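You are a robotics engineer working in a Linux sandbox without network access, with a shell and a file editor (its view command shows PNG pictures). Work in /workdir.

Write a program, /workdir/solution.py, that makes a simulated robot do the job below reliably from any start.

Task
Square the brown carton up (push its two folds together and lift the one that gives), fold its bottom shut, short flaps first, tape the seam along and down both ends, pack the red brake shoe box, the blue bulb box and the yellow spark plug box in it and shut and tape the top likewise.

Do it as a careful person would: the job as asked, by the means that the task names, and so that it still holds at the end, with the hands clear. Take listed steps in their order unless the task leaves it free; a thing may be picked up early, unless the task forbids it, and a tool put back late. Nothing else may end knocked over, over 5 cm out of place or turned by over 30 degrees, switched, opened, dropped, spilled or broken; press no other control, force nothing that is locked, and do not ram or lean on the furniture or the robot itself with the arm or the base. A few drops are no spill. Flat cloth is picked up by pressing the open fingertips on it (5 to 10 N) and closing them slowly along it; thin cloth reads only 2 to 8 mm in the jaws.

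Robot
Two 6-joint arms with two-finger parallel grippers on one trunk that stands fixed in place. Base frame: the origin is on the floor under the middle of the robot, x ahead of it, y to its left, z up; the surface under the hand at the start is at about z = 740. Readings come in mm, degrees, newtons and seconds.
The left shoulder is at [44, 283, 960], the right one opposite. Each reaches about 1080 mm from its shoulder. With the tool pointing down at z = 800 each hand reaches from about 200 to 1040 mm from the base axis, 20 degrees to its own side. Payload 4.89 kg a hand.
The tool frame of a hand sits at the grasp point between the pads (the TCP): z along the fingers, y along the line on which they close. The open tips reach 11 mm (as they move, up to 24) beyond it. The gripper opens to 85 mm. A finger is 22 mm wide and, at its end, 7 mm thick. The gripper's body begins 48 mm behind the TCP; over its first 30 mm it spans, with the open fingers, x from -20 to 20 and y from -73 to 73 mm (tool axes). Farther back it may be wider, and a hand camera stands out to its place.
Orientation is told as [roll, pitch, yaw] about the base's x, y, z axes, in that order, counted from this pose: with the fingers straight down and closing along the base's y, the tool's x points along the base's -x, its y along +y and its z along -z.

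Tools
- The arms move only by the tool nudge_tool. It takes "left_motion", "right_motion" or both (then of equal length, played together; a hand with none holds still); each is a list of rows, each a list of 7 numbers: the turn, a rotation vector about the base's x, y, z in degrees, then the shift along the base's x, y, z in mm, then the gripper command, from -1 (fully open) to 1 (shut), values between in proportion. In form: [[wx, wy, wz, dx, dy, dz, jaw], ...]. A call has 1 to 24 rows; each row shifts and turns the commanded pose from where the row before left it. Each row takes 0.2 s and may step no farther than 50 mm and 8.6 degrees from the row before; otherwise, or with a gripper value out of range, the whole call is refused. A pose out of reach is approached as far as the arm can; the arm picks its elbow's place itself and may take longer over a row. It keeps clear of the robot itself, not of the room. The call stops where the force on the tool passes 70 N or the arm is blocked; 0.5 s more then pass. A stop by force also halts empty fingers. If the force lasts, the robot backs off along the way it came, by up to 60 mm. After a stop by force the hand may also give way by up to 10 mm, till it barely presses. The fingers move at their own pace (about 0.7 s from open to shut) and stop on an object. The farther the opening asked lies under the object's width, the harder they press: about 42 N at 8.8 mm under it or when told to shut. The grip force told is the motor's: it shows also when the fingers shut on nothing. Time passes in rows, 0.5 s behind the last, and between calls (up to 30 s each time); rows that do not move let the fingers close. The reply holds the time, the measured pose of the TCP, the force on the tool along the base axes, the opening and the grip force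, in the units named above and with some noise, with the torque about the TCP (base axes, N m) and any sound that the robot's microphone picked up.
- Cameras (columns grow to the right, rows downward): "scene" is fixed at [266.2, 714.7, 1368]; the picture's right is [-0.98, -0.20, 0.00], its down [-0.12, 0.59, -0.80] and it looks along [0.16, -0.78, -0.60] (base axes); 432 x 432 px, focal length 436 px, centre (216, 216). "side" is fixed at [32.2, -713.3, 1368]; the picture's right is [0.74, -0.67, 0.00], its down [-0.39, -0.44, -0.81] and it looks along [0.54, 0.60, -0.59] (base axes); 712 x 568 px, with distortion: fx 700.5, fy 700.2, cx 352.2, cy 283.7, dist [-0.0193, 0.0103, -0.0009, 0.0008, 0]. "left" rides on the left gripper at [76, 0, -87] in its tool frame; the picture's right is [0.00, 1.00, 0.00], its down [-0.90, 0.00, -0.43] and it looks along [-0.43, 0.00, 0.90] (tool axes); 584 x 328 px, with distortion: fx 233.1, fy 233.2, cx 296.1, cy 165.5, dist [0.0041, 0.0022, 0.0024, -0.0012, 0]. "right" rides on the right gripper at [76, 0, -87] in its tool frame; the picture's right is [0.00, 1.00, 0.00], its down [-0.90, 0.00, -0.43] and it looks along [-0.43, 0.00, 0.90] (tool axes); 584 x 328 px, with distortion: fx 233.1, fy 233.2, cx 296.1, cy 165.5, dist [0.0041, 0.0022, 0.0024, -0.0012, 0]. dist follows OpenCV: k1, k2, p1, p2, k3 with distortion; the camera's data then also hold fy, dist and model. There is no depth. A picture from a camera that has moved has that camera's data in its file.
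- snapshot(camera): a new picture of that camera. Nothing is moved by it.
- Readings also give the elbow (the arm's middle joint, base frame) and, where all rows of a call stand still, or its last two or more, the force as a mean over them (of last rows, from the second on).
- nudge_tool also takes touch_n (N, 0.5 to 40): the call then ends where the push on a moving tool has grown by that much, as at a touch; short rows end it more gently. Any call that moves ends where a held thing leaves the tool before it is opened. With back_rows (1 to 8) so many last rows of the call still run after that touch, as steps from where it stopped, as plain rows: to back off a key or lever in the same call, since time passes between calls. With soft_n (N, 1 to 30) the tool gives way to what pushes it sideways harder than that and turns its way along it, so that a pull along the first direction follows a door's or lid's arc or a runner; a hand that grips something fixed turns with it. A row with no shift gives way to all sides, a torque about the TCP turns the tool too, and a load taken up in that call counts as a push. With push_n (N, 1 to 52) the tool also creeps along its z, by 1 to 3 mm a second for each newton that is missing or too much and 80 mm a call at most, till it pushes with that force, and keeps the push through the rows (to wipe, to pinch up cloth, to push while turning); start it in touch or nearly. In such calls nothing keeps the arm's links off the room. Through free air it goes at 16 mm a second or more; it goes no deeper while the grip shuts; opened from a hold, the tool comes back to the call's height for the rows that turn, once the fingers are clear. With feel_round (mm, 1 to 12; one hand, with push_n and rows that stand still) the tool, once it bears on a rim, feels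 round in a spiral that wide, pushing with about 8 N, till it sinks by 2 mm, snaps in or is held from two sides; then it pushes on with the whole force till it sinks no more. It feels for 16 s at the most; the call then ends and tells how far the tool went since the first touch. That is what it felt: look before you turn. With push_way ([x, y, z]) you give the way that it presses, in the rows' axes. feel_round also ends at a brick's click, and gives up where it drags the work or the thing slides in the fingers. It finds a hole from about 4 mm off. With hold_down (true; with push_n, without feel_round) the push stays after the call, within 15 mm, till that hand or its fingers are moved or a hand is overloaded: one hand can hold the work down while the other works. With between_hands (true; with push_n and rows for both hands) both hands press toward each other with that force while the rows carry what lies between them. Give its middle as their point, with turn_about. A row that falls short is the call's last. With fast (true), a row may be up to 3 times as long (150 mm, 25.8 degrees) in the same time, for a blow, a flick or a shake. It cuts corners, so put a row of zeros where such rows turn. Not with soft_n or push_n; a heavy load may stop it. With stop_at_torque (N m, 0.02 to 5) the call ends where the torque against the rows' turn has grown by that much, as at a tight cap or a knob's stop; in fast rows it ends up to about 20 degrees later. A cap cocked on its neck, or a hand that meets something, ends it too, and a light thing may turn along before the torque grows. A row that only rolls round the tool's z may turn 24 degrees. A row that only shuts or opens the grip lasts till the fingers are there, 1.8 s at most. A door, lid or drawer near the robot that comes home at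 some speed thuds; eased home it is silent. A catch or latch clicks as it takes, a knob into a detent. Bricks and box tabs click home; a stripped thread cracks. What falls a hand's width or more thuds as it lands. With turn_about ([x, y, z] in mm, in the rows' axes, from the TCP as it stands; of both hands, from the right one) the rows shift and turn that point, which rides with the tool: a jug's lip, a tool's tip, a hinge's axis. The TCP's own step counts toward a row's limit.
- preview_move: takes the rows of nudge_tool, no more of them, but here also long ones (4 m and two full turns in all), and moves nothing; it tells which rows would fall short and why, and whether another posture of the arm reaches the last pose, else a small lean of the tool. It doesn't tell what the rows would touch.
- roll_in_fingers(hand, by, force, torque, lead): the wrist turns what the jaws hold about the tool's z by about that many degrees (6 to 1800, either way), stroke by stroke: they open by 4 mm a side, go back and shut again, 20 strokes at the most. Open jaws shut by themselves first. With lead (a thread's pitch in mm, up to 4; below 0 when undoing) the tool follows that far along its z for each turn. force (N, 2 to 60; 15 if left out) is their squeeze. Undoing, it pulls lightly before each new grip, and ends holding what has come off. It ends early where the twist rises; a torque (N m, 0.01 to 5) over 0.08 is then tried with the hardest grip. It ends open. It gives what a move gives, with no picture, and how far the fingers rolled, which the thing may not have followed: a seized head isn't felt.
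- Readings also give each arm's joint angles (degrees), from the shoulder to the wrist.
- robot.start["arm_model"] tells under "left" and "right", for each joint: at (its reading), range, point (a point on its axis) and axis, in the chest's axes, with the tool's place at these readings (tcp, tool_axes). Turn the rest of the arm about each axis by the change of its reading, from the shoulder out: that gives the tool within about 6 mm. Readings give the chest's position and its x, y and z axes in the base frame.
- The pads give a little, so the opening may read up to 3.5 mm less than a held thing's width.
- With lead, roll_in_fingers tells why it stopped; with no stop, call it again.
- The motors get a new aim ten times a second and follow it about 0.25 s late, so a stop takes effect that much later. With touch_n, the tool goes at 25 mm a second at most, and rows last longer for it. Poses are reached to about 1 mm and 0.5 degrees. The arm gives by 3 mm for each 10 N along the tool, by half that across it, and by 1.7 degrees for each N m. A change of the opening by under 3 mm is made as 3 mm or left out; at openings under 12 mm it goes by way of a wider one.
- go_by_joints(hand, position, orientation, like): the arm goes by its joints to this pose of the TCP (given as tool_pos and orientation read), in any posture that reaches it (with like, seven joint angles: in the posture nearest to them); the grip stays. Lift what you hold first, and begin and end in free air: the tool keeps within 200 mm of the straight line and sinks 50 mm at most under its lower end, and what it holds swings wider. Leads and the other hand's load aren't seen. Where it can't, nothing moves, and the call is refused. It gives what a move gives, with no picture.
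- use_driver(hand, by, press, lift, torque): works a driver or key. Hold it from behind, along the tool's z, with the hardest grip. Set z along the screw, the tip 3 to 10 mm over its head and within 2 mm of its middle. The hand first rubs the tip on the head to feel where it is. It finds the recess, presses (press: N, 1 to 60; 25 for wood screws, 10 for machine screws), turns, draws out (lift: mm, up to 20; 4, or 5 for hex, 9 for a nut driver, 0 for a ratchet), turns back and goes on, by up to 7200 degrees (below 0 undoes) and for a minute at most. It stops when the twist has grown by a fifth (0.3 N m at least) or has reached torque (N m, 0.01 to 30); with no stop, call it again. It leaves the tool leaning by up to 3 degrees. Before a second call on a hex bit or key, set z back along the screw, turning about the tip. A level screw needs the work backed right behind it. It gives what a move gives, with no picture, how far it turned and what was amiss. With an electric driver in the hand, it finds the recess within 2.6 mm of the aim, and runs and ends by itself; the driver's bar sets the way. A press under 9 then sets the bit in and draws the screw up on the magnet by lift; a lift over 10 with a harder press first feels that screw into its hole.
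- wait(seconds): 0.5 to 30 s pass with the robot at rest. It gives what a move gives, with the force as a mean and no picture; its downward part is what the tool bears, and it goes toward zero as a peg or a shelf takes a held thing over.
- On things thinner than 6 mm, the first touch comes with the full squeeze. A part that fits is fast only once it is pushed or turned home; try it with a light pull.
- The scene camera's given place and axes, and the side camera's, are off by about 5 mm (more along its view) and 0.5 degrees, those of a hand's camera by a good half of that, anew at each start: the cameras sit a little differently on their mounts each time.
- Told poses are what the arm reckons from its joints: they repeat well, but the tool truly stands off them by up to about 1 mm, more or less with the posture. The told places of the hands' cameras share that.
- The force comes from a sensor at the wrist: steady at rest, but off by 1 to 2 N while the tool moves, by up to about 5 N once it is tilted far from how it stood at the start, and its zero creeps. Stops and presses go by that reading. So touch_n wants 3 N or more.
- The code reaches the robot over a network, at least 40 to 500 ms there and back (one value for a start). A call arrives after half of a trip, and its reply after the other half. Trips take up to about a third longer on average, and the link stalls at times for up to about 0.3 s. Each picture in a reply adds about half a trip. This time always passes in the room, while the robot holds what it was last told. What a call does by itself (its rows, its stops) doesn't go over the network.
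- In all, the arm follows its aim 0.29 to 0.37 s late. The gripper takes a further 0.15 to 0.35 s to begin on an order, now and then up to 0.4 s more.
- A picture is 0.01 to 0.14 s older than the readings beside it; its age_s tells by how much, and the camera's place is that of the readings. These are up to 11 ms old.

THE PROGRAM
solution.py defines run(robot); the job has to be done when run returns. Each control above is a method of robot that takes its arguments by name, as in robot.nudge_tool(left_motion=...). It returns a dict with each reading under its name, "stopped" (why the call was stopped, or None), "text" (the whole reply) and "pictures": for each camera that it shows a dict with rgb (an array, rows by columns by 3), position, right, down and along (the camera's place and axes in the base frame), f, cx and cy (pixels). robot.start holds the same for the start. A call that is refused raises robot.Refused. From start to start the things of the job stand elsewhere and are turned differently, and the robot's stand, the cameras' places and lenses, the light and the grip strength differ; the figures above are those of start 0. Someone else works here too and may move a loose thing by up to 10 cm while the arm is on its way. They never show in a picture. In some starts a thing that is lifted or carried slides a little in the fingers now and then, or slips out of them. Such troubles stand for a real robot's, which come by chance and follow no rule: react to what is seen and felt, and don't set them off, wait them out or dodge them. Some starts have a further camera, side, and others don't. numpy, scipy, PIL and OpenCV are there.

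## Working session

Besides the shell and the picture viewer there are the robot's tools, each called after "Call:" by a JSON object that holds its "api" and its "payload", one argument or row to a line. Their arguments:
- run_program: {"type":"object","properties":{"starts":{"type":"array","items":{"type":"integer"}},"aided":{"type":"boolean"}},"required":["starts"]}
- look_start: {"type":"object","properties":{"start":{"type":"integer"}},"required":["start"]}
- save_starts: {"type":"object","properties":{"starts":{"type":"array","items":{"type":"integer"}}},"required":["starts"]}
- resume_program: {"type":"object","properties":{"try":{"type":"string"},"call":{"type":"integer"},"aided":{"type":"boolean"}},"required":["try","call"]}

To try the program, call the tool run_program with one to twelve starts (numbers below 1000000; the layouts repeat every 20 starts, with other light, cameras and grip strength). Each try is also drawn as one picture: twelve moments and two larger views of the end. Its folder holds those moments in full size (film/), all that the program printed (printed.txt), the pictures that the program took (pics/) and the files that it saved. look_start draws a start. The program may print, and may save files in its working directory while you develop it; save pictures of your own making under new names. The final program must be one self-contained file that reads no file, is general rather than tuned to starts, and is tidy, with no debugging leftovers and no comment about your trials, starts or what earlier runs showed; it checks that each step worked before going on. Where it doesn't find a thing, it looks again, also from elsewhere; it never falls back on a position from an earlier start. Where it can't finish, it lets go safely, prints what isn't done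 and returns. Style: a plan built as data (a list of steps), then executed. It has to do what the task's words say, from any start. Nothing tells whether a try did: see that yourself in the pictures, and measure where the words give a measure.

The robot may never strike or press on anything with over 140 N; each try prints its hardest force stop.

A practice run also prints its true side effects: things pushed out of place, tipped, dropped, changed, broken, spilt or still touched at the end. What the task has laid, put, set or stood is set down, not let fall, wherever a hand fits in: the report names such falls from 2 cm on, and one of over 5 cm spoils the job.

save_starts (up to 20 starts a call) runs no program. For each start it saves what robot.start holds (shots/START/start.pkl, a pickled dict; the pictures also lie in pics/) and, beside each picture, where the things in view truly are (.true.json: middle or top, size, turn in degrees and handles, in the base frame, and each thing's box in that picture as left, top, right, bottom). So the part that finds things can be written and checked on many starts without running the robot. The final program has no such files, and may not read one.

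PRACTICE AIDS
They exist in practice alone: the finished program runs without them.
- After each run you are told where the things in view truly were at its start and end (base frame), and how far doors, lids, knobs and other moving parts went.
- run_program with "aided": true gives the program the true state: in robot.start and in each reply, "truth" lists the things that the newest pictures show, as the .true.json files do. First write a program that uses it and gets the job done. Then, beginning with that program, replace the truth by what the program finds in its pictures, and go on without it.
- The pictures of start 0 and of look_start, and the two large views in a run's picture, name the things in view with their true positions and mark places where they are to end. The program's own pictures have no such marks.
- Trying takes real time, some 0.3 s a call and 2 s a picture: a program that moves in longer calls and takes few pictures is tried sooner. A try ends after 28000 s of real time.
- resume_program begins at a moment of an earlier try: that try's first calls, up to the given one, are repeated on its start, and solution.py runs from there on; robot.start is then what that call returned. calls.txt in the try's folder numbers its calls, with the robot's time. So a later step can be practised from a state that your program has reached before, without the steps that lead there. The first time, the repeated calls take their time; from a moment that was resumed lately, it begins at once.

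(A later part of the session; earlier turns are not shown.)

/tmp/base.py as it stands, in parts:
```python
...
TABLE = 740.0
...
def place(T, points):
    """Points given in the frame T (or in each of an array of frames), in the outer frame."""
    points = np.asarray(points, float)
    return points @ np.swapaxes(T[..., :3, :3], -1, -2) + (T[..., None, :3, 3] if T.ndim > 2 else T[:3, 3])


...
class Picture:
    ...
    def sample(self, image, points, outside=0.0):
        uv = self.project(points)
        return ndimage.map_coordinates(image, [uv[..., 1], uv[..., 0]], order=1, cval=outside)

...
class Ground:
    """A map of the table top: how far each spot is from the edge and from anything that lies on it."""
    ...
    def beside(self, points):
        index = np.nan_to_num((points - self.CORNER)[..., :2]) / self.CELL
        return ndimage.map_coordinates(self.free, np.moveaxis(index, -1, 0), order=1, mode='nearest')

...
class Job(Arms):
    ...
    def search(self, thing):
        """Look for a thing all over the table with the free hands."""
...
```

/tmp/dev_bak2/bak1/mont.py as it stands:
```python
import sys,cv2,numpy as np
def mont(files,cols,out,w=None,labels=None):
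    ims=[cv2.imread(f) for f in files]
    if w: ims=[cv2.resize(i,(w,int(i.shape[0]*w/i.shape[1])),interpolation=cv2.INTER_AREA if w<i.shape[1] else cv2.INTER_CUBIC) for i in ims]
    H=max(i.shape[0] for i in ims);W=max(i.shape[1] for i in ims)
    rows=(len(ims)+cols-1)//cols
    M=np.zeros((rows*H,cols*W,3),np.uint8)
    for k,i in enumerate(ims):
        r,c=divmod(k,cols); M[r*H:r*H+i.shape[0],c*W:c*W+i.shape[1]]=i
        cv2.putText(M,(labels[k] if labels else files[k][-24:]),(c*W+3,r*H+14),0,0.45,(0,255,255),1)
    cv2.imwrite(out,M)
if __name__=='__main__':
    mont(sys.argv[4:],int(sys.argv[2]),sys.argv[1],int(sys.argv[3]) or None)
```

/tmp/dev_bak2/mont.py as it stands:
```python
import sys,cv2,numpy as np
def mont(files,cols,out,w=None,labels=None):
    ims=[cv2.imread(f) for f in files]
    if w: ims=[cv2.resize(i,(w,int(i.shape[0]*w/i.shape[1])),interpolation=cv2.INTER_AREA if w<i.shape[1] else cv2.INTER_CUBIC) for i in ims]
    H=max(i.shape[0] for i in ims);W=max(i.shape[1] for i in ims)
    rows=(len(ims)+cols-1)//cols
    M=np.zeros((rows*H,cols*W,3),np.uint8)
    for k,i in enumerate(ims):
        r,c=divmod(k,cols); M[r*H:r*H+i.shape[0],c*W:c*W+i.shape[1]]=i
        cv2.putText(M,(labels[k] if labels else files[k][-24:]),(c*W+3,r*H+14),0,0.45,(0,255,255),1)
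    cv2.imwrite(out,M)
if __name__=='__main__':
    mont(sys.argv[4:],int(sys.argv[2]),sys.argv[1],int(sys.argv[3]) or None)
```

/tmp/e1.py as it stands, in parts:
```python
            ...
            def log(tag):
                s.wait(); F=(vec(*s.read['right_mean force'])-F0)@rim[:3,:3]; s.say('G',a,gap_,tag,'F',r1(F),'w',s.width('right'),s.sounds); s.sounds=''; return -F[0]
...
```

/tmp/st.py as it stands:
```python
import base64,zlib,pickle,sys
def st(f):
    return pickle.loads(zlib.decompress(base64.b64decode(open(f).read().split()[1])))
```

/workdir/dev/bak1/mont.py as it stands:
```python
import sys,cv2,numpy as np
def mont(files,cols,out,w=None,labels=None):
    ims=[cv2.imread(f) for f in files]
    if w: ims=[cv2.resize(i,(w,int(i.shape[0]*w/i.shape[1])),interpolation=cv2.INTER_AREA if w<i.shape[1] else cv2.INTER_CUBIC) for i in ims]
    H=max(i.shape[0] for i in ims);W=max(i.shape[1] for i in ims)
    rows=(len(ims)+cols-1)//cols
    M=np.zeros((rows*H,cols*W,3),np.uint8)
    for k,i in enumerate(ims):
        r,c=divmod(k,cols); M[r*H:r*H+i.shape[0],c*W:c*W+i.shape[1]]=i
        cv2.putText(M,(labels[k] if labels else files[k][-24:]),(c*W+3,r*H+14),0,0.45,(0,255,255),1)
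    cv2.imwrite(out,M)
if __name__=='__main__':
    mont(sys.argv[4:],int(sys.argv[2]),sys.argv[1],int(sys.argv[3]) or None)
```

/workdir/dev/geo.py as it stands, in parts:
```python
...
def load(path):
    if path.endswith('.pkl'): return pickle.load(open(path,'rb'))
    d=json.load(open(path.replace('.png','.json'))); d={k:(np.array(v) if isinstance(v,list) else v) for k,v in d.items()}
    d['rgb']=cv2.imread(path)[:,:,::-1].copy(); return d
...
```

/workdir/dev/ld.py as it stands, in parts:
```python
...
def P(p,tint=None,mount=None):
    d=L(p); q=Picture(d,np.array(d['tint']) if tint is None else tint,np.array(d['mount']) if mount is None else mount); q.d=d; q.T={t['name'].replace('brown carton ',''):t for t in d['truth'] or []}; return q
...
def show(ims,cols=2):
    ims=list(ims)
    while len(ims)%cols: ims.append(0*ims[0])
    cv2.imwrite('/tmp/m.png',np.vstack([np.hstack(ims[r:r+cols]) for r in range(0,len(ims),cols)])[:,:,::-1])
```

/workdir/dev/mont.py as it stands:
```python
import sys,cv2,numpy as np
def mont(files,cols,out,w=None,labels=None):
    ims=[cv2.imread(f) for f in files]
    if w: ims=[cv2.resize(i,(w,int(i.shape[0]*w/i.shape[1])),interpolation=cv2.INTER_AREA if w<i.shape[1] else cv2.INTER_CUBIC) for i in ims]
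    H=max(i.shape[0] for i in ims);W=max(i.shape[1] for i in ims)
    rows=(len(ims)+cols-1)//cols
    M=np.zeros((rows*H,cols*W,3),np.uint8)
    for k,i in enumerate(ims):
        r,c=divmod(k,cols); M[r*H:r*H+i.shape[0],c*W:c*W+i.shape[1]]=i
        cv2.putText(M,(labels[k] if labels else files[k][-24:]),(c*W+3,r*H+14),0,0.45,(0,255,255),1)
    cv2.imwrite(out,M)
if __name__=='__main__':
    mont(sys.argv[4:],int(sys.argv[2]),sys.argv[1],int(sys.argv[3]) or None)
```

View /tmp/m.png

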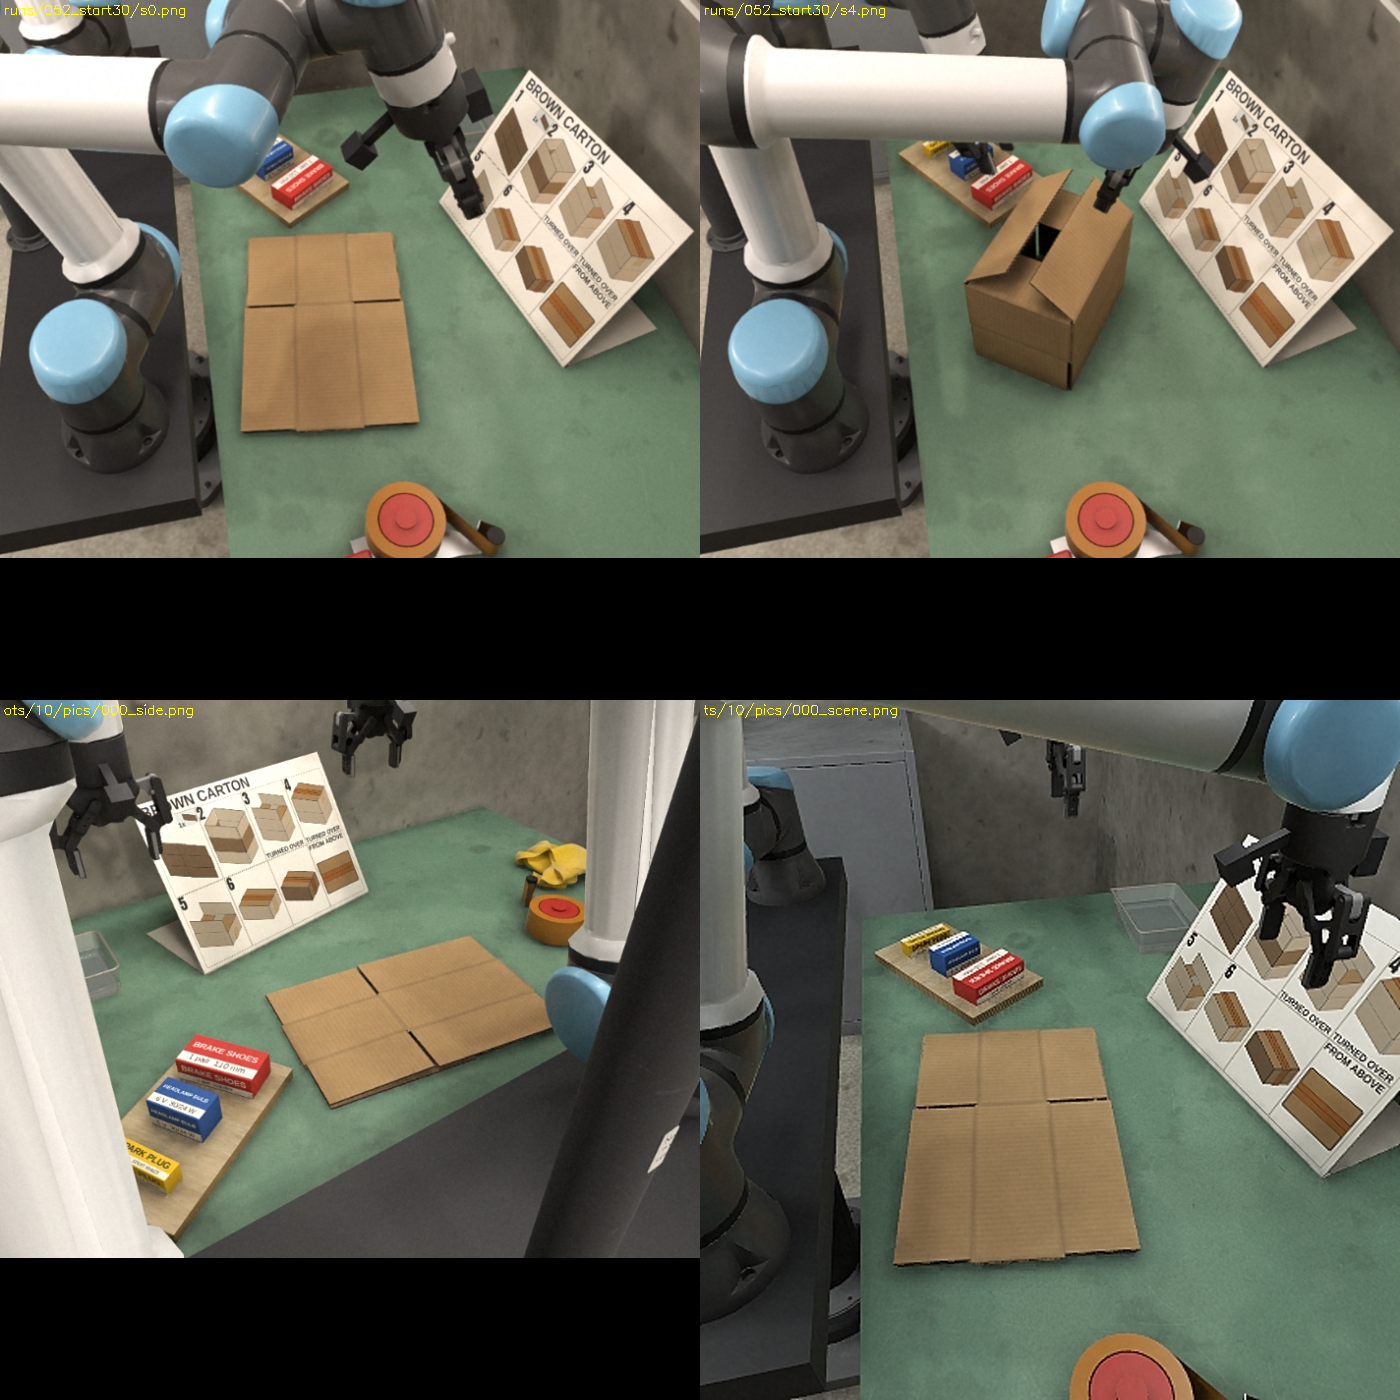

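```bash
cd /workdir; export OMP_NUM_THREADS=1; cat dev/t_hold.py; cat dev/ld.py; grep -h "gun in hand" runs/052_start28/log.txt runs/052_start21/log.txt; python3 dev/mont.py /tmp/m.png 2 700 runs/052_start21/c181r.png runs/052_start28/c420r.png runs/052_start28/c515r.png runs/054_start30/c127r.png
```

```text
import glob,json,sys
exec(open('dev/ld.py').read())
from scipy import stats
def handle_edges(picture,mode,r0,r1):
    rows,middle=np.arange(r0,r1),int(picture.K[0,2]); rgb=np.float32(picture.rgb)
    img={'rgb':rgb,'rg':rgb[...,:1]-rgb[...,1:2],'gb':rgb[...,1:],'both':np.dstack([2*(rgb[...,0]-rgb[...,1]),rgb[...,1]])}[mode]
    slope=np.linalg.norm(ndimage.gaussian_filter(img,(1,1.2,0),order=(0,1,0)),axis=2)
    lines=[]
    for side in (-1,1):
        rough=middle+side*np.argmax(picture.hues['red'][rows,middle::side][:,20:]<0.5,1)+20*side
        rough=np.polyval(stats.siegelslopes(rough,rows),rows).round().astype(int)
        columns=rough[:,None]+np.arange(-4,5); w=slope[rows[:,None],columns]**4
        lines.append(stats.siegelslopes((w*columns).sum(1)/w.sum(1),rows))
    return np.subtract(lines[1],lines[0])
data=[]
for d in sorted(glob.glob('runs/04[5-9]_start*')+glob.glob('runs/05*')):
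    new=True
    for f in sorted(glob.glob(d+'/c*r.json')):
        j=json.load(open(f)); r=j['read']
        if not 18<r['right_grip_width']<25: new=True; continue
        t=[t for t in j['truth'] or [] if t['name']=='red tape gun']
        if not t: continue
        t=t[0]; tool=pose(r['right_tool_pos'],Rotation.from_euler('xyz',r['right_orientation'],degrees=True).as_matrix()@DOWN)
        p=P(f[:-5]); middle=int(p.K[0,2])
        lines={(m,a,b):handle_edges(p,m,a,b) for m in('rgb','rg','gb','both') for a,b in((10,180),(4,205))}
        roll_shows=np.percentile(p.blueness[200:,middle-14:middle+15],20,axis=1)<-0.15
        end=200+np.argmax(roll_shows)
        Q=place(inv(tool),[t['centre'],t['handles'][0]]); g=GUN_GRIPS[3]
        model=lambda p:pose(g[:3,3]+(p[1],0,p[2]),rot(Y,p[0])@g[:3,:3])
        true=model(optimize.least_squares(lambda p:(place(inv(model(p)),[(93.3,17.2,0),(0,0,0)])-Q).ravel(),[0,0,0]).x)
        data.append(dict(f=f[5:-5],new=new,lines=lines,end=end,true=true,K=p.K,cam=inv(tool)@p.told@p.mount)); new=False
pickle.dump(data,open('/tmp/hold.pkl','wb'))
import sys,json,pickle,time,glob; exec(open('/tmp/base.py').read())
def L(p):
    d=json.load(open(p+'.json')); d={k:(np.array(v) if k in('position','right','down','along','dist') else v) for k,v in d.items()}; d['rgb']=cv2.imread(p+'.png')[:,:,::-1].copy()
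    d['hidden']=[]; h=d.get('hand')
    if h in HANDS and 'read' in d:
        r=d['read']; T=pose(r[h+'_tool_pos'],Rotation.from_euler('xyz',r[h+'_orientation'],degrees=True).as_matrix()@DOWN); w=r[h+'_grip_width']; H=hand_parts(w)
        if h=='left' and r[h+'_finger_force']>10:
            k=min(BOX_SIZES,key=lambda k:abs(BOX_SIZES[k][1]-w)); H+=[place(inv(box_grip(k,BOX_SIZES[k])),centred(BOX_SIZES[k]))]
        d['hidden']=[place(T,x) for x in H]
    return d
def P(p,tint=None,mount=None):
    d=L(p); q=Picture(d,np.array(d['tint']) if tint is None else tint,np.array(d['mount']) if mount is None else mount); q.d=d; q.T={t['name'].replace('brown carton ',''):t for t in d['truth'] or []}; return q
COL={'table':(0,160,0),'card':(200,150,90),'wood':(240,220,170),'tape':(255,120,0),'red':(255,0,0),'blue':(0,0,255),'yellow':(255,255,0),'grey':(70,70,70),'white':(255,255,255)}
def hueimg(p): return np.uint8(sum(p.hues[k][...,None]*np.array(c) for k,c in COL.items()).clip(0,255))
def draw(p,parts,col=(255,0,255),img=None,k=1):
    img=cv2.resize(p.rgb,None,fx=k,fy=k,interpolation=cv2.INTER_CUBIC) if img is None else img
    for _,pts in parts: cv2.polylines(img,[cv2.convexHull(np.int32(np.clip(((p.project(pts)+.5)*k-.5)*16,-1e5,1e5)))],True,col,1,cv2.LINE_AA,4)
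    return img
def show(ims,cols=2):
    ims=list(ims)
    while len(ims)%cols: ims.append(0*ims[0])
    cv2.imwrite('/tmp/m.png',np.vstack([np.hstack(ims[r:r+cols]) for r in range(0,len(ims),cols)])[:,:,::-1])
[119 252s] gun in hand [-2.8, -8.2, 2.9] N 28.5 true [-1.4, -4.3, -0.4] w 22.1
[122 258s] gun in hand [-1.7, -1.7, 1.0] N 28.8 true [-1.7, -4.3, -0.3] w 22.1
[135 274s] gun in hand [-1.7, -1.7, 1.0] N 28.8 true [-2.5, -8.1, -1.6] w 22.1
[163 314s] gun in hand [-1.7, -1.7, 1.0] N 28.8 true [-0.9, -8.2, -1.2] w 22.1
[175 330s] gun in hand [-3.0, -8.3, 0.9] N 29.3 true [-2.5, -7.4, -0.8] w 22.1
[179 335s] gun in hand [-3.0, -8.3, 0.9] N 29.0 true [-2.8, -7.9, -1.4] w 22.1
[372 677s] gun in hand [-3.0, -8.5, 3.5] N 28.4 true [-1.5, -4.0, 0.0] w 22.1
[376 684s] gun in hand [-2.0, -2.2, 1.4] N 28.5 true [-1.4, -4.2, 0.0] w 22.1
[389 699s] gun in hand [-4.4, -5.8, -0.1] N 28.8 true [-4.1, -8.0, -1.9] w 22.1
[420 743s] gun in hand [1.2, 13.5, -6.0] N 29.1 true [-3.9, -7.8, -1.4] w 22.1
[430 758s] gun in hand [-3.6, -5.9, -0.1] N 28.6 true [-3.1, -7.3, -1.8] w 22.3
[434 763s] gun in hand [-3.6, -5.9, -0.1] N 29.3 true [-4.0, -7.4, -1.0] w 22.1
[467 816s] gun in hand [-3.1, -7.4, 3.4] N 28.9 true [-2.2, -3.1, 0.5] w 22.1
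[471 822s] gun in hand [-3.1, -7.4, 3.4] N 28.6 true [-1.5, -3.6, 0.3] w 22.1
[484 838s] gun in hand [-3.1, -7.4, 3.4] N 28.6 true [-2.7, -6.9, -0.4] w 22.1
[515 882s] gun in hand [3.3, 14.6, -6.5] N 28.9 true [-2.6, -7.0, -1.2] w 22.1
[534 915s] gun in hand [-2.8, -13.2, 2.9] N 28.9 true [-1.3, -5.9, -0.6] w 22.1
[568 964s] gun in hand [-2.7, -10.0, 4.2] N 28.9 true [-0.9, -3.8, 0.4] w 22.1
[573 973s] gun in hand [-1.3, -2.1, 1.5] N 28.5 true [-1.0, -4.3, -0.0] w 22.1
[585 987s] gun in hand [-1.3, -2.1, 1.5] N 28.7 true [-2.1, -7.2, -0.6] w 22.1
[613 1029s] gun in hand [-2.4, -10.7, 1.6] N 28.7 true [-1.7, -7.2, -0.6] w 22.1
[625 1045s] gun in hand [-2.4, -10.7, 1.6] N 29.1 true [-1.6, -6.3, -0.8] w 22.1
[629 1050s] gun in hand [-2.4, -10.7, 1.6] N 28.4 true [-1.7, -6.9, -0.1] w 22.1
[138 327s] gun in hand [0.0, -0.0, 0.0] N 31.2 true [1.1, -2.4, 5.0] w 22.0
[142 336s] gun in hand [0.0, -0.0, 0.0] N 30.5 true [0.7, -2.2, 6.2] w 22.0
[154 354s] gun in hand [0.0, -0.0, 0.0] N 30.4 true [1.8, -5.7, 4.4] w 22.0
[181 401s] gun in hand [8.3, 8.7, -2.1] N 30.9 true [0.9, -7.8, 4.2] w 22.0
[199 429s] gun in hand [-0.8, -12.7, 6.5] N 30.2 true [0.5, -7.3, 4.9] w 22.0
```

View /tmp/m.png

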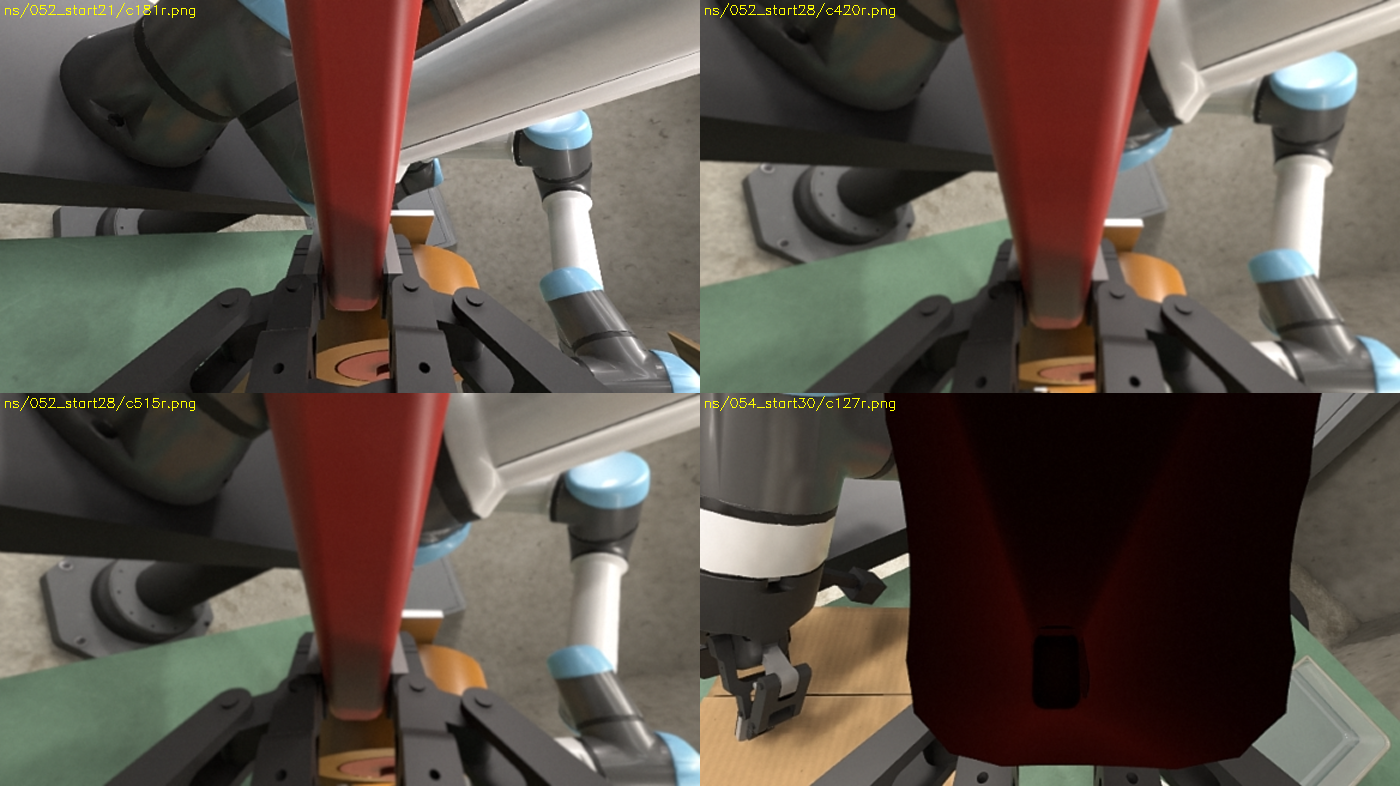

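```bash
cd /workdir; export OMP_NUM_THREADS=1; cat runs/052_start25/log.txt | cut -c1-200 | head -60; ls runs/052_start25/*.png | tr '\n' ' '
```

```text
[0 0s] == 0 look over the table wall 0 {}
[20 42s]   fit carton (3,0,[0,0,0,0,0,0,0,0]) (433, -166, -91) q0.97 n44439 err [1.7, -1.3] -0.6
[20 42s]   fit tape gun () (366, -608, 0) q0.84 n8345 err [-2.2, -0.8] 0.4
[20 42s]   fit red box (18.0,False) (399, 86, 126) q0.76 n7023 err [1.3, 1.1] 0.2
[20 42s]   fit red box (18.0,True) (393, 81, 126) q0.76 n6010 err [-4.9, -3.6] -0.3
[20 42s]   fit red box (0,False) (396, 86, 127) q0.68 n6037 err [-2.2, 1.2] 0.8
[20 42s]   fit red box (0,True) (392, 81, 126) q0.76 n5788 err [-5.6, -3.6] 0.2
[20 42s]   fit blue box (18.0,False) (476, 134, 122) q0.78 n4220 err [2.1, 0.8] 0.2
[20 42s]   fit blue box (18.0,True) (476, 133, 122) q0.79 n4202 err [1.7, 0.4] -0.3
[20 42s]   fit blue box (0,False) (477, 137, 119) q0.70 n3629 err [3.4, 4.2] -3.2
[20 42s]   fit blue box (0,True) (477, 136, 119) q0.71 n3650 err [2.6, 3.0] -2.6
[20 42s]   fit yellow box (18.0,False) (549, 180, 118) q0.57 n2887 err [2.8, 1.5] -0.8
[20 42s]   fit yellow box (18.0,True) (549, 180, 118) q0.58 n2912 err [3.2, 2.0] -0.6
[20 42s]   fit yellow box (0,False) (555, 184, 119) q0.51 n2651 err [8.6, 6.1] 0.1
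[20 42s]   fit yellow box (0,True) (554, 184, 119) q0.52 n2674 err [8.3, 5.9] 0.2
[20 42s]   fit leaflet () (889, -251, 0) q0.69 n29892 
[21 42s] s0 [431.0, -165.0, 742.0] -90.0 0 old 
[21 42s] == 1 square the carton up wall 108 {'nudge_tool': 55, 'snapshot': 31}
[25 68s]   fit carton (3,0,[0,0,0,0,0,0,0,0]) (434, -166, -89) q0.96 n13004 err [2.9, -0.9] 0.6
[27 72s]   reach F {'left': [0.2, 0.1, 0.8], 'right': [-0.1, -0.7, -0.1]} stopped in row 6 (left hand): the force on the tool changed by as much as was asked; the commanded pose now lies on the row's 
[27 72s] TROUBLE square () something was in the way
[28 72s] t27 [431.0, -165.0, 742.0] -90.0 0  bw178 lw2 rw2 lbf0 rbf0 fbf0 ltf0 rtf0 ftf0
[31 83s]   touch left 0.0 [0.1, 0.4, -0.7] 
[33 93s]   touch right 0.0 [-0.4, -0.5, -0.5] 
[39 105s]   fit carton (3,0,[0,0,0,0,0,0,0,0]) (433, -165, -90) q0.96 n12999 err [2.3, -0.0] 0.0
[41 109s]   reach F {'left': [0.9, -0.3, 0.8], 'right': [-0.5, -0.3, -0.5]} stopped in row 6 (left hand): the force on the tool changed by as much as was asked; the commanded pose now lies on the row'
[41 109s] TROUBLE square () something was in the way
[42 109s] t41 [431.0, -165.0, 742.0] -90.0 0  bw178 lw2 rw2 lbf0 rbf0 fbf0 ltf0 rtf0 ftf0
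[45 121s]   touch left 0.0 [0.3, 0.2, -0.6] 
[47 130s]   touch right 0.0 [0.2, 0.2, -0.3] 
[52 143s]   fit carton (3,0,[0,0,0,0,0,0,0,0]) (431, -165, -91) q0.96 n12887 err [0.5, 0.4] -0.6
[54 147s]   reach F {'left': [0.4, -0.3, 1.0], 'right': [-0.2, -0.1, -0.6]} stopped in row 6 (left hand): the force on the tool changed by as much as was asked; the commanded pose now lies on the row'
[54 147s] TROUBLE square () something was in the way
[55 147s] t54 [431.0, -165.0, 742.0] -90.0 0  bw178 lw2 rw2 lbf0 rbf0 fbf0 ltf0 rtf0 ftf0
[55 147s] Traceback (most recent call last):
  File "solution.py", line 1846, in steps
    if not job.do(*entry): job.say('GAVE UP at',k,brief=True); break
           ~~~~~~^^^^^^^^
  File "solution.py", line 1262, in do
    trouble = self.attempt(step, *details)
  File "solution.py", line 1757, in attempt
    if s.troubles>=s.most or s.read['t']>1300: raise KeyError('enough')
                                               ^^^^^^^^^^^^^^^^^^^^^^^^
KeyError: 'enough'

runs/052_start25/c004l.png runs/052_start25/c005r.png runs/052_start25/c008l.png runs/052_start25/c009r.png runs/052_start25/c015l.png runs/052_start25/c016r.png runs/052_start25/c019l.png runs/052_start25/c020r.png runs/052_start25/c024l.png runs/052_start25/c025r.png runs/052_start25/c038l.png runs/052_start25/c039r.png runs/052_start25/c051l.png runs/052_start25/c052r.png runs/052_start25/film.png runs/052_start25/s0.png runs/052_start25/t27.png runs/052_start25/t41.png runs/052_start25/t54.png 
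```

```bash
cd /workdir; export OMP_NUM_THREADS=1; cat > /tmp/a.py <<'E'
exec(open('dev/ld.py').read()); exec(open('/tmp/st.py').read())
s=st('runs/052_start25/state1.txt'); g=Ground.__new__(Ground); g.free=np.float64(s['blocks']['ground'][3]['free'])
C=s['carton'][3]['place']; print(C)
fs=sorted(glob.glob('runs/052_start25/c*l.json')); print(fs)
ims=[]
for f in (fs[0],fs[4]):
    p=P(f[:-5]); 
    xs,ys=np.mgrid[250:600:.5,-100:250:.5]; pts=np.stack([xs,ys,0*xs+TABLE],-1)
    o=np.dstack([p.sample(p.rgb[...,k],pts) for k in range(3)]).astype(np.uint8)
    fr=g.beside(pts); o[np.abs(fr)<.4]=(255,0,255); o[np.abs(fr-20)<.3]=(0,255,255)
    for u in (-121,-121-8,-121-22):
      for q in place(C,[(u,v,0) for v in (-40,-30,30,40)]): cv2.circle(o,(int((q[1]+100)*2),int((q[0]-250)*2)),2,(255,0,0),-1)
    ims.append(o[::-1,::-1])
show(ims)
E
python3 /tmp/a.py
```

```text
[[-1.06553326e-02  9.99943230e-01  0.00000000e+00  4.32659738e+02]
 [-9.99943230e-01 -1.06553326e-02  0.00000000e+00 -1.66263216e+02]
 [ 0.00000000e+00  0.00000000e+00  1.00000000e+00  7.40000000e+02]
 [ 0.00000000e+00  0.00000000e+00  0.00000000e+00  1.00000000e+00]]
['runs/052_start25/c004l.json', 'runs/052_start25/c008l.json', 'runs/052_start25/c015l.json', 'runs/052_start25/c019l.json', 'runs/052_start25/c024l.json', 'runs/052_start25/c038l.json', 'runs/052_start25/c051l.json']
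```

View /tmp/m.png

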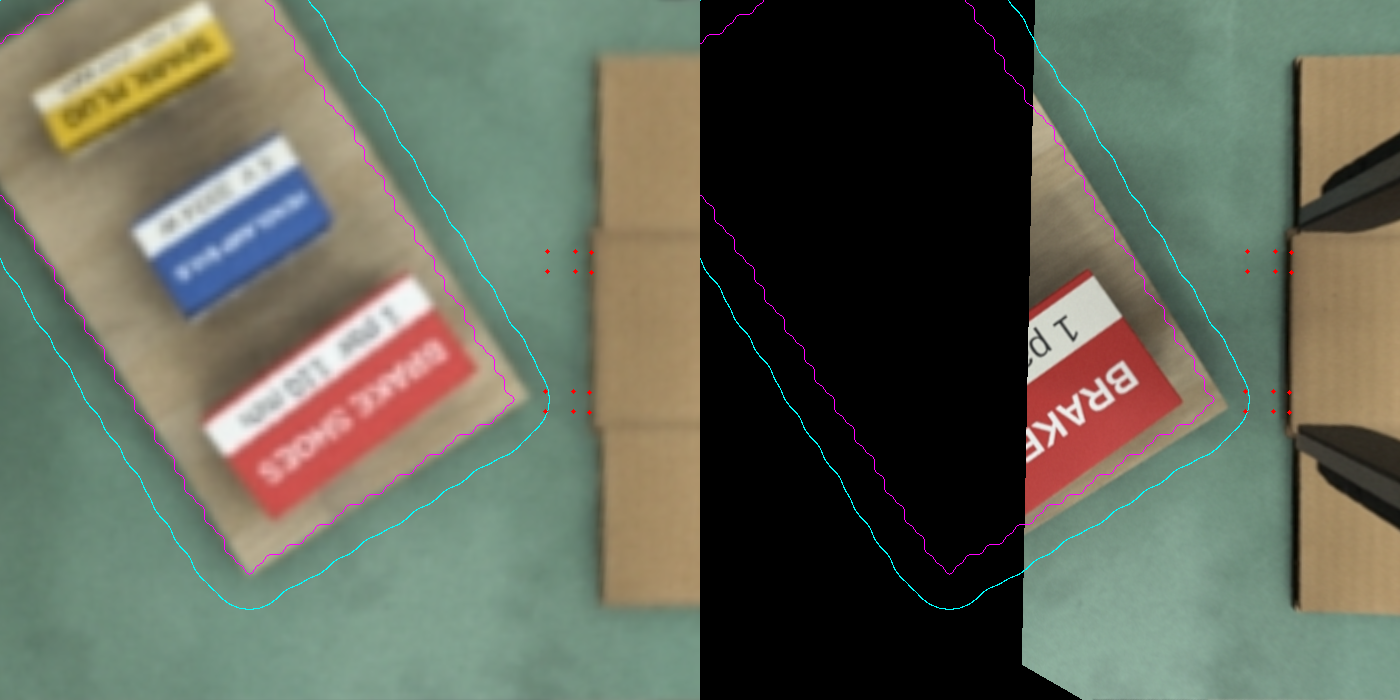

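```bash
cd /workdir; export OMP_NUM_THREADS=1; grep -h "fit red box\|TROUBLE\|touch left" runs/052_start36/log.txt | cut -c1-150 | head -40; for d in runs/049* runs/050* runs/052*; do python3 - $d <<'E'
import sys,re
L=[l for l in open(sys.argv[1]+'/log.txt') if ' box (' in l][:12]
o=[]
for k in range(0,len(L),4):
    n=[int(re.search(r' n(-?\d+)',l).group(1)) for l in L[k:k+4]]; q=[float(re.search(r' q(-?[\d.]+)',l).group(1)) for l in L[k:k+4]]
    o.append(' '.join('%.2f'%(x/n[0]) for x in n[1:])+' q%.2f'%q[0])
print(sys.argv[1],' | '.join(o))
E
done
```

```text
[19 42s]   fit red box (18.0,False) (537, 353, 172) q0.59 n3233 err [-0.5, -0.9] 0.9
[19 42s]   fit red box (18.0,True) (534, 351, 171) q0.64 n3314 err [-2.7, -3.5] 0.3
[19 42s]   fit red box (0,False) (541, 367, 171) q0.60 n3161 err [3.6, 13.1] -0.3
[19 42s]   fit red box (0,True) (538, 361, 171) q0.68 n3382 err [0.9, 6.5] -0.1
[223 488s]   fit red box (0,True) (538, 362, 172) q0.91 n3510 err [1.2, 8.3] 0.8
[225 493s]   touch left 12.1 [0.8, 1.3, 1.8] stopped in row 9 (left hand): the force on the tool changed 
[225 493s] TROUBLE pack ('red',) something was in the way
[229 503s]   touch left 0.0 [0.7, 0.2, 0.1] 
[234 514s]   fit red box (0,True) (538, 362, -8) q0.89 n3471 err [1.2, 8.3] 0.8
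[236 518s]   touch left 12.3 [0.4, 1.1, 1.9] stopped in row 9 (left hand): the force on the tool changed 
[236 518s] TROUBLE pack ('red',) something was in the way
[240 529s]   touch left 0.0 [-0.2, 0.1, -0.2] 
[244 533s]   fit red box (0,True) (538, 362, -8) q0.90 n3493 err [1.5, 8.3] 0.9
[246 537s]   touch left 12.2 [0.4, 1.6, 1.2] stopped in row 9 (left hand): the force on the tool changed 
[246 537s] TROUBLE pack ('red',) something was in the way
runs/049_start31 0.80 0.87 0.80 q0.78 | 0.99 0.83 0.84 q0.76 | 1.01 0.86 0.87 q0.65
runs/049_start36 1.02 0.99 1.05 q0.59 | 1.00 0.89 0.90 q0.67 | 1.01 0.78 0.79 q0.56
runs/049_start57 0.97 0.87 0.97 q0.65 | 1.01 0.82 0.83 q0.74 | 1.00 0.73 0.74 q0.67
runs/049_start62 0.93 0.89 0.88 q0.70 | 1.00 0.89 0.90 q0.73 | 1.00 0.91 0.92 q0.59
runs/050_start23 0.78 0.88 0.81 q0.78 | 0.99 0.88 0.88 q0.79 | 1.00 0.86 0.87 q0.71
runs/050_start31 0.79 0.87 0.79 q0.78 | 1.00 0.84 0.85 q0.77 | 1.01 0.86 0.86 q0.66
runs/050_start36 1.02 0.98 1.05 q0.61 | 1.00 0.89 0.90 q0.66 | 1.01 0.77 0.78 q0.56
runs/050_start57 0.96 0.88 0.98 q0.66 | 1.00 0.83 0.84 q0.74 | 1.00 0.74 0.75 q0.67
runs/052_start21 0.81 0.85 0.83 q0.81 | 1.00 0.83 0.84 q0.77 | 1.01 0.82 0.82 q0.62
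runs/052_start25 0.86 0.86 0.82 q0.76 | 1.00 0.86 0.86 q0.78 | 1.01 0.92 0.93 q0.57
runs/052_start26 0.90 0.89 0.94 q0.69 | 1.00 0.83 0.84 q0.73 | 1.01 0.73 0.74 q0.68
runs/052_start27 0.89 0.96 0.91 q0.72 | 0.99 0.91 0.91 q0.75 | 1.00 0.92 0.92 q0.69
runs/052_start28 0.84 0.83 0.82 q0.76 | 0.99 0.90 0.90 q0.75 | 1.01 0.97 0.97 q0.55
runs/052_start29 0.89 0.92 0.93 q0.72 | 1.00 0.89 0.91 q0.78 | 1.00 0.88 0.88 q0.71
runs/052_start30 0.84 0.79 0.79 q0.77 | 1.00 0.84 0.85 q0.72 | 1.01 0.80 0.80 q0.66
runs/052_start36 1.03 0.98 1.05 q0.59 | 1.01 0.88 0.89 q0.66 | 1.01 0.75 0.76 q0.57
```

```bash
cd /workdir; for s in 21 29 30; do echo "=== $s"; sed -n '/== 5 tape/,$p' runs/052_start$s/log.txt | grep -v "fit carton.*q0.[0-5]" | cut -c1-210 | head -48; done
```

```text
=== 21
[117 284s] == 5 tape the bottom wall 539 {'nudge_tool': 343, 'snapshot': 93, 'wait': 37}
[120 290s]   fit carton (90,-180,[88,88,53,53,0,0,0,0]) (458, -260, -126) q0.93 n17865 err [-1.6, 2.5] 0.9
[120 290s]   fit carton (90,-180,[90,90,90,90,0,0,0,0]) (458, -263, -126) q0.96 n15699 err [-2.2, 0.4] 1.0
[127 305s] held [-0.9, 0.4, -2.4]
[130 307s]   fit carton (90,-180,[90,90,90,90,0,0,0,0]) (456, -260, -123) q0.90 n29622 err [0.9, -0.3] 0.1
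[133 315s]   fit tape gun () (345, -579, -2) q0.86 n6342 err [-1.1, 0.7] -0.1
[135 320s]   touch right 0.0 [0.9, 0.2, 1.2] 
[138 327s] gun in hand [0.0, -0.0, 0.0] N 31.2 true [1.1, -2.4, 5.0] w 22.0
[142 336s] gun in hand [0.0, -0.0, 0.0] N 30.5 true [0.7, -2.2, 6.2] w 22.0
[145 342s]   touch right 22.9 [1.7, -0.5, -4.0] stopped in row 8 (right hand): the force on the tool changed
[152 352s] rolled [-114.0, 0.0, -33.0] [-114.0, -0.0, 2.0] 3
[154 354s] gun in hand [0.0, -0.0, 0.0] N 30.4 true [1.8, -5.7, 4.4] w 22.0
[157 359s]   touch right 28.0 [1.7, -1.1, -3.9] stopped in row 7 (right hand): the force on the tool changed
[177 394s] held [0.4, 0.8, -3.3]
[179 397s] rolled [-99.0, -0.0, 19.0] [118.0, -2.0, 19.0] 12
[181 401s] gun in hand [8.3, 8.7, -2.1] N 30.9 true [0.9, -7.8, 4.2] w 22.0
[184 405s]   touch right 34.8 [1.7, -0.7, -4.5] stopped in row 4 (right hand): the force on the tool changed
[190 414s] TROUBLE tape (0,) no tape is heard coming off the roll
[191 414s] t190 [388.0, -211.0, 876.0] -123.0 90  bw92 lw88 rw88 bbf90 lbf90 rbf90 fbf90 btf3 ltf0 ftf-1
[195 420s]   touch left 0.0 [0.6, 0.5, -1.1] 
[196 424s]   touch right 0.0 [2.0, -0.5, -3.9] 
[197 425s] heard snap
[199 429s] gun in hand [-0.8, -12.7, 6.5] N 30.2 true [0.5, -7.3, 4.9] w 22.0
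[201 438s]   touch right 10.4 [0.8, -0.4, -0.5] stopped in row 7 (right hand): the force on the tool changed
[204 441s]   fit tape gun () (338, -580, -2) q0.85 n6133 err [-1.7, -0.1] -0.2
[207 445s]   fit carton (90,-180,[90,90,90,90,0,0,0,0]) (471, -242, 56) q0.97 n11331 err [0.5, 0.8] -1.0
[207 445s]   fit carton (90,-180,[90,90,53,53,0,0,0,0]) (469, -241, -123) q0.75 n9631 err [-1.4, 1.7] -0.1
[210 448s]   fit carton (90,-180,[90,90,90,90,0,0,0,0]) (471, -242, -124) q0.97 n12550 err [0.7, 1.0] -1.1
[210 448s]   fit carton (90,-180,[90,90,53,53,0,0,0,0]) (469, -241, -122) q0.79 n10862 err [-1.1, 2.5] 0.6
[217 462s] held [0.0, 0.4, -2.2]
[221 467s]   fit carton (90,-180,[90,90,90,90,0,0,0,0]) (473, -243, 56) q0.87 n28263 err [1.7, 0.5] -1.0
[224 474s]   fit tape gun () (339, -580, -2) q0.86 n6326 err [-1.5, 0.2] 0.0
[226 479s]   touch right 0.0 [1.3, -0.3, 1.4] 
[228 486s] heard thud
[228 486s]    OFF {'right': [0.0, 0.0]} {'right': [-32.0, 11.0, 0.0, 95.0, 63.0, 112.0, -21.0]} stopped in row 21 (right hand): the held thing left the tool; the commanded pose is now the measured one
[228 486s] TROUBLE tape (0,) a move was stopped: stopped in row 21 (right hand): the held thing left the tool; the commanded pose is now the measured one
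[229 486s] t228 [400.0, -193.0, 876.0] -123.0 90  bw92 lw88 rw88 bbf90 lbf90 rbf90 fbf90 btf2 ltf0 rtf0 ftf0
[229 486s] Traceback (most recent call last):
  File "solution.py", line 1846, in steps
    if not job.do(*entry): job.say('GAVE UP at',k,brief=True); break
           ~~~~~~^^^^^^^^
  File "solution.py", line 1262, in do
    trouble = self.attempt(step, *details)
  File "solution.py", line 1757, in attempt
    if s.troubles>=s.most or s.read['t']>1300: raise KeyError('enough')
                                               ^^^^^^^^^^^^^^^^^^^^^^^^
KeyError: 'enough'

=== 29
[101 217s] == 5 tape the bottom wall 460 {'nudge_tool': 286, 'snapshot': 80, 'wait': 35}
[104 221s]   fit carton (90,-180,[88,88,53,53,0,0,0,0]) (442, -268, 56) q0.91 n17453 err [-0.7, 1.5] 0.5
[104 221s]   fit carton (90,-180,[90,90,90,90,0,0,0,0]) (440, -270, -124) q0.94 n15598 err [-2.8, -0.8] 0.1
[111 234s] held [-0.1, -0.1, -2.3]
[114 236s]   fit carton (90,-180,[90,90,90,90,0,0,0,0]) (440, -271, 58) q0.86 n28294 err [0.8, -2.8] 0.4
[117 243s]   fit tape gun () (370, -661, -4) q0.87 n6554 err [-3.8, -1.1] -0.4
[119 247s]   touch right 0.0 [-1.3, 0.9, -0.1] 
[121 253s]    OFF {'right': [0.0, 0.0]} {'right': [-39.0, 18.0, 0.0, 96.0, 79.0, 112.0, -28.0]} stopped in row 17 (right hand): the held thing left the tool; the commanded pose is now the measured one
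[121 253s] TROUBLE tape (0,) a move was stopped: stopped in row 17 (right hand): the held thing left the tool; the commanded pose is now the measured one
[122 253s] t121 [368.0, -219.0, 876.0] -122.0 90  bw92 lw88 rw88 bbf90 lbf90 rbf90 fbf90 btf1 rtf0 ftf1
[125 256s]   touch left 0.0 [1.7, -0.2, 1.7] 
[126 258s]   touch right 0.0 [0.0, 0.6, -1.8] 
[127 259s]    OFF {'left': [14.1, 1.3]} {'left': [49.0, 33.0, 0.0, 82.0, 152.0, 64.0, -30.0]} None
[130 260s]   fit carton (90,-180,[88,88,53,53,0,0,0,0]) (442, -261, -119) q0.94 n12026 err [2.3, 8.9] 2.7
[130 260s]   fit carton (90,-180,[90,90,90,90,0,0,0,0]) (440, -268, -123) q0.94 n10823 err [0.3, 1.6] -0.5
[133 262s]   fit carton (90,-180,[88,88,53,53,0,0,0,0]) (442, -261, -120) q0.93 n12410 err [3.0, 8.1] 2.0
[133 262s]   fit carton (90,-180,[90,90,90,90,0,0,0,0]) (440, -268, -123) q0.92 n11262 err [0.4, 1.2] -0.9
[140 274s] held [-0.3, -0.7, -2.3]
[144 279s]   fit carton (90,-180,[90,90,90,90,0,0,0,0]) (441, -271, 58) q0.88 n29107 err [2.2, -2.1] -0.6
[148 282s]   fit carton (90,-180,[90,90,90,90,0,0,0,0]) (441, -271, 58) q0.88 n28943 err [2.1, -2.2] -0.6
[151 288s]   fit tape gun () (303, -710, 160) q0.83 n722 err [-168.7, 10.4] -27.2
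[155 299s]   fit tape gun () (284, -732, 7) q0.56 n4230 err [-3.0, -0.5] -0.3
[159 308s]   fit tape gun () (283, -733, 7) q0.87 n6562 err [-4.4, -1.3] -0.4
[161 312s]   touch right 0.0 [-1.3, -0.6, -0.1] 
[164 318s] gun in hand [-0.0, -0.0, 0.0] N 34.2 true [0.7, -2.3, 0.5] w 22.0
[169 327s] gun in hand [-0.0, -0.0, 0.0] N 34.2 true [0.2, -1.6, 1.6] w 22.0
[172 332s]   touch right 21.9 [1.4, 2.0, -5.7] stopped in row 9 (right hand): the force on the tool changed
[181 342s] TROUBLE tape (0,) no tape is heard coming off the roll
[182 342s] t181 [366.0, -222.0, 877.0] -121.0 90  bw92 lw88 rw88 bbf90 lbf90 rbf90 fbf90 btf1 rtf0 ftf1
[185 346s]   touch left 0.0 [-0.7, -2.2, 2.2] 
[186 348s]   touch right 0.0 [3.3, 4.4, -4.4] 
[186 348s] TROUBLE let_go () no free way for the right hand
[187 348s] t186 [360.0, -230.0, 877.0] -120.0 90  bw92 lw88 rw88 bbf81 lbf90 rbf90 fbf81 btf1 rtf0 ftf1
[187 348s] Traceback (most recent call last):
  File "solution.py", line 1846, in steps
    if not job.do(*entry): job.say('GAVE UP at',k,brief=True); break
           ~~~~~~^^^^^^^^
  File "solution.py", line 1266, in do
    if all(self.attempt(Job.let_go) for _ in range(2)):
       ~~~^^^^^^^^^^^^^^^^^^^^^^^^^^^^^^^^^^^^^^^^^^^^
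  File "solution.py", line 1266, in <genexpr>
    if all(self.attempt(Job.let_go) for _ in range(2)):
           ~~~~~~~~~~~~^^^^^^^^^^^^
  File "solution.py", line 1757, in attempt
    if s.troubles>=s.most or s.read['t']>1300: raise KeyError('enough')
                                               ^^^^^^^^^^^^^^^^^^^^^^^^
KeyError: 'enough'

=== 30
[101 232s] == 5 tape the bottom wall 473 {'nudge_tool': 293, 'snapshot': 86, 'wait': 35}
[104 237s]   fit carton (90,-180,[88,88,53,53,0,0,0,0]) (445, -255, -126) q0.94 n17740 err [-0.9, 2.1] 0.3
[104 237s]   fit carton (90,-180,[90,90,90,90,0,0,0,0]) (443, -259, -126) q0.95 n15218 err [-2.1, -1.6] 0.0
[111 252s] held [0.0, -0.1, -2.3]
[114 254s]   fit carton (90,-180,[90,90,90,90,0,0,0,0]) (441, -253, -122) q0.88 n29789 err [0.4, 0.9] 0.2
[117 262s]   fit tape gun () (312, -681, 8) q0.89 n6522 err [-0.7, 1.2] 0.7
[119 266s]   touch right 0.0 [-0.9, 1.1, 1.1] 
[122 273s] gun in hand [-3.3, -4.7, 0.2] N 19.9 true [-2.5, -2.4, 0.9] w 22.0
[127 283s] gun in hand [-3.3, -4.7, 0.2] N 19.5 true [-2.6, -2.9, 0.4] w 22.0
[130 289s]   touch right 18.5 [1.4, 2.8, -4.4] stopped in row 10 (right hand): the force on the tool change
[137 299s] TROUBLE tape (0,) no tape is heard coming off the roll
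[138 299s] t137 [368.0, -205.0, 877.0] -122.0 90  bw92 lw88 rw88 bbf90 lbf90 rbf90 fbf90 btf2 rtf0 ftf0
[142 305s]   touch left 0.0 [0.2, 0.5, 5.7] 
[143 306s]   touch right 0.0 [2.0, 3.7, -6.2] 
[143 306s] TROUBLE let_go () no free way for the right hand
[144 306s] t143 [365.0, -208.0, 877.0] -122.0 90  bw92 lw88 rw88 bbf72 lbf89 rbf89 fbf72 btf2 rtf0 ftf1
[146 317s]   touch left 0.0 [0.1, 0.5, 5.1] 
[147 318s]   touch right 0.0 [1.0, 3.7, -6.6] 
[152 329s] gun in hand [-7.6, -15.7, -1.8] N 19.4 true [-7.7, -13.5, -1.0] w 22.0
[154 336s]   touch right 13.8 [-0.9, 1.4, -0.4] stopped in row 5 (right hand): the force on the tool changed
[157 340s]   fit tape gun () (308, -681, 8) q0.88 n6213 err [-0.2, 1.8] -0.1
[160 342s]   fit carton (90,-180,[88,88,53,53,0,0,0,0]) (432, -282, -130) q0.95 n13286 err [1.5, 2.9] 0.3
[160 342s]   fit carton (90,-180,[90,90,90,90,0,0,0,0]) (423, -294, -130) q0.91 n11562 err [-7.5, -9.1] 0.0
[163 344s]   fit carton (90,-180,[88,88,53,53,0,0,0,0]) (432, -282, -129) q0.94 n11583 err [1.8, 3.1] 0.6
[163 344s]   fit carton (90,-180,[90,90,90,90,0,0,0,0]) (429, -286, -129) q0.94 n9846 err [-0.8, -1.2] 1.2
[170 358s] held [-0.8, 0.1, -2.0]
[176 370s]   fit carton (90,-180,[90,90,90,90,0,0,0,0]) (506, -162, -107) q0.91 n11292 err [1.6, 1.4] 0.8
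[179 374s]   fit carton (90,-180,[90,90,90,90,0,0,0,0]) (505, -161, 73) q0.88 n13226 err [1.2, 1.7] 0.7
[181 379s]   fit tape gun () (308, -681, 8) q0.88 n6525 err [-0.3, 1.5] -0.2
[183 384s]   touch right 0.0 [-0.8, 1.2, 1.4] 
[186 391s] gun in hand [-2.9, -3.6, 0.5] N 20.1 true [-2.3, -2.6, 1.4] w 22.0
[186 391s] TROUBLE tape (0,) a pose is out of reach of the right hand
[187 391s] t186 [422.0, -133.0, 876.0] -108.0 90  rw88
[187 391s] Traceback (most recent call last):
  File "solution.py", line 1846, in steps
    if not job.do(*entry): job.say('GAVE UP at',k,brief=True); break
           ~~~~~~^^^^^^^^
  File "solution.py", line 1262, in do
    trouble = self.attempt(step, *details)
  File "solution.py", line 1757, in attempt
    if s.troubles>=s.most or s.read['t']>1300: raise KeyError('enough')
                                               ^^^^^^^^^^^^^^^^^^^^^^^^
KeyError: 'enough'
```

```bash
cd /workdir; sed -n '165,182p' runs/052_start30/calls.txt | cut -c1-200; python3 - <<'E'
import json
for f in ('c163l','c175l','c176r','c178l','c179r','c113l','c114r'):
    try:
        d=json.load(open(f'runs/052_start30/{f}.json')); r=d['read']; print(f,r['left_tool_pos'],r['right_tool_pos'],r['right_joint angles'])
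    except Exception as e: print(f,e)
E
python3 dev/mont.py /tmp/m.png 3 520 runs/052_start30/t137.png runs/052_start30/t143.png runs/052_start30/t186.png runs/052_start29/t121.png runs/052_start29/t186.png runs/052_start21/t228.png
```

```text
165 348.9 s nudge_tool
166 350.6 s nudge_tool
167 352.4 s nudge_tool
168 354.1 s nudge_tool
169 356.0 s nudge_tool
170 358.4 s nudge_tool
171 360.7 s nudge_tool
172 365.1 s nudge_tool
173 366.4 s nudge_tool
174 370.2 s nudge_tool
175 370.4 s snapshot
176 370.6 s snapshot
177 373.5 s nudge_tool
178 373.6 s snapshot
179 373.9 s snapshot
180 379.3 s nudge_tool
181 379.5 s snapshot
182 381.0 s nudge_tool
c163l [Errno 2] No such file or directory: 'runs/052_start30/c163l.json'
c175l [399.9, 329.5, 1149.7] [400.9, -258.8, 1121.3] [4.3, -24.6, 0.0, 114.9, 99.3, 89.8, -85.8]
c176r [399.9, 329.5, 1149.7] [400.9, -258.8, 1121.3] [4.3, -24.6, 0.0, 114.9, 99.3, 89.8, -85.8]
c178l [399.8, 329.5, 1149.7] [448.8, -164.5, 1116.7] [15.0, -13.4, 0.0, 109.7, 108.9, 87.1, -119.4]
c179r [399.8, 329.5, 1149.7] [448.8, -164.5, 1116.7] [15.0, -13.4, 0.0, 109.7, 108.9, 87.1, -119.4]
c113l [396.8, -316.0, 947.2] [441.3, -240.5, 1124.4] [5.7, -10.3, 0.0, 101.0, 86.4, 88.4, -129.0]
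c114r [396.8, -316.0, 947.2] [441.3, -240.5, 1124.4] [5.7, -10.3, 0.0, 101.0, 86.4, 88.4, -129.0]
```

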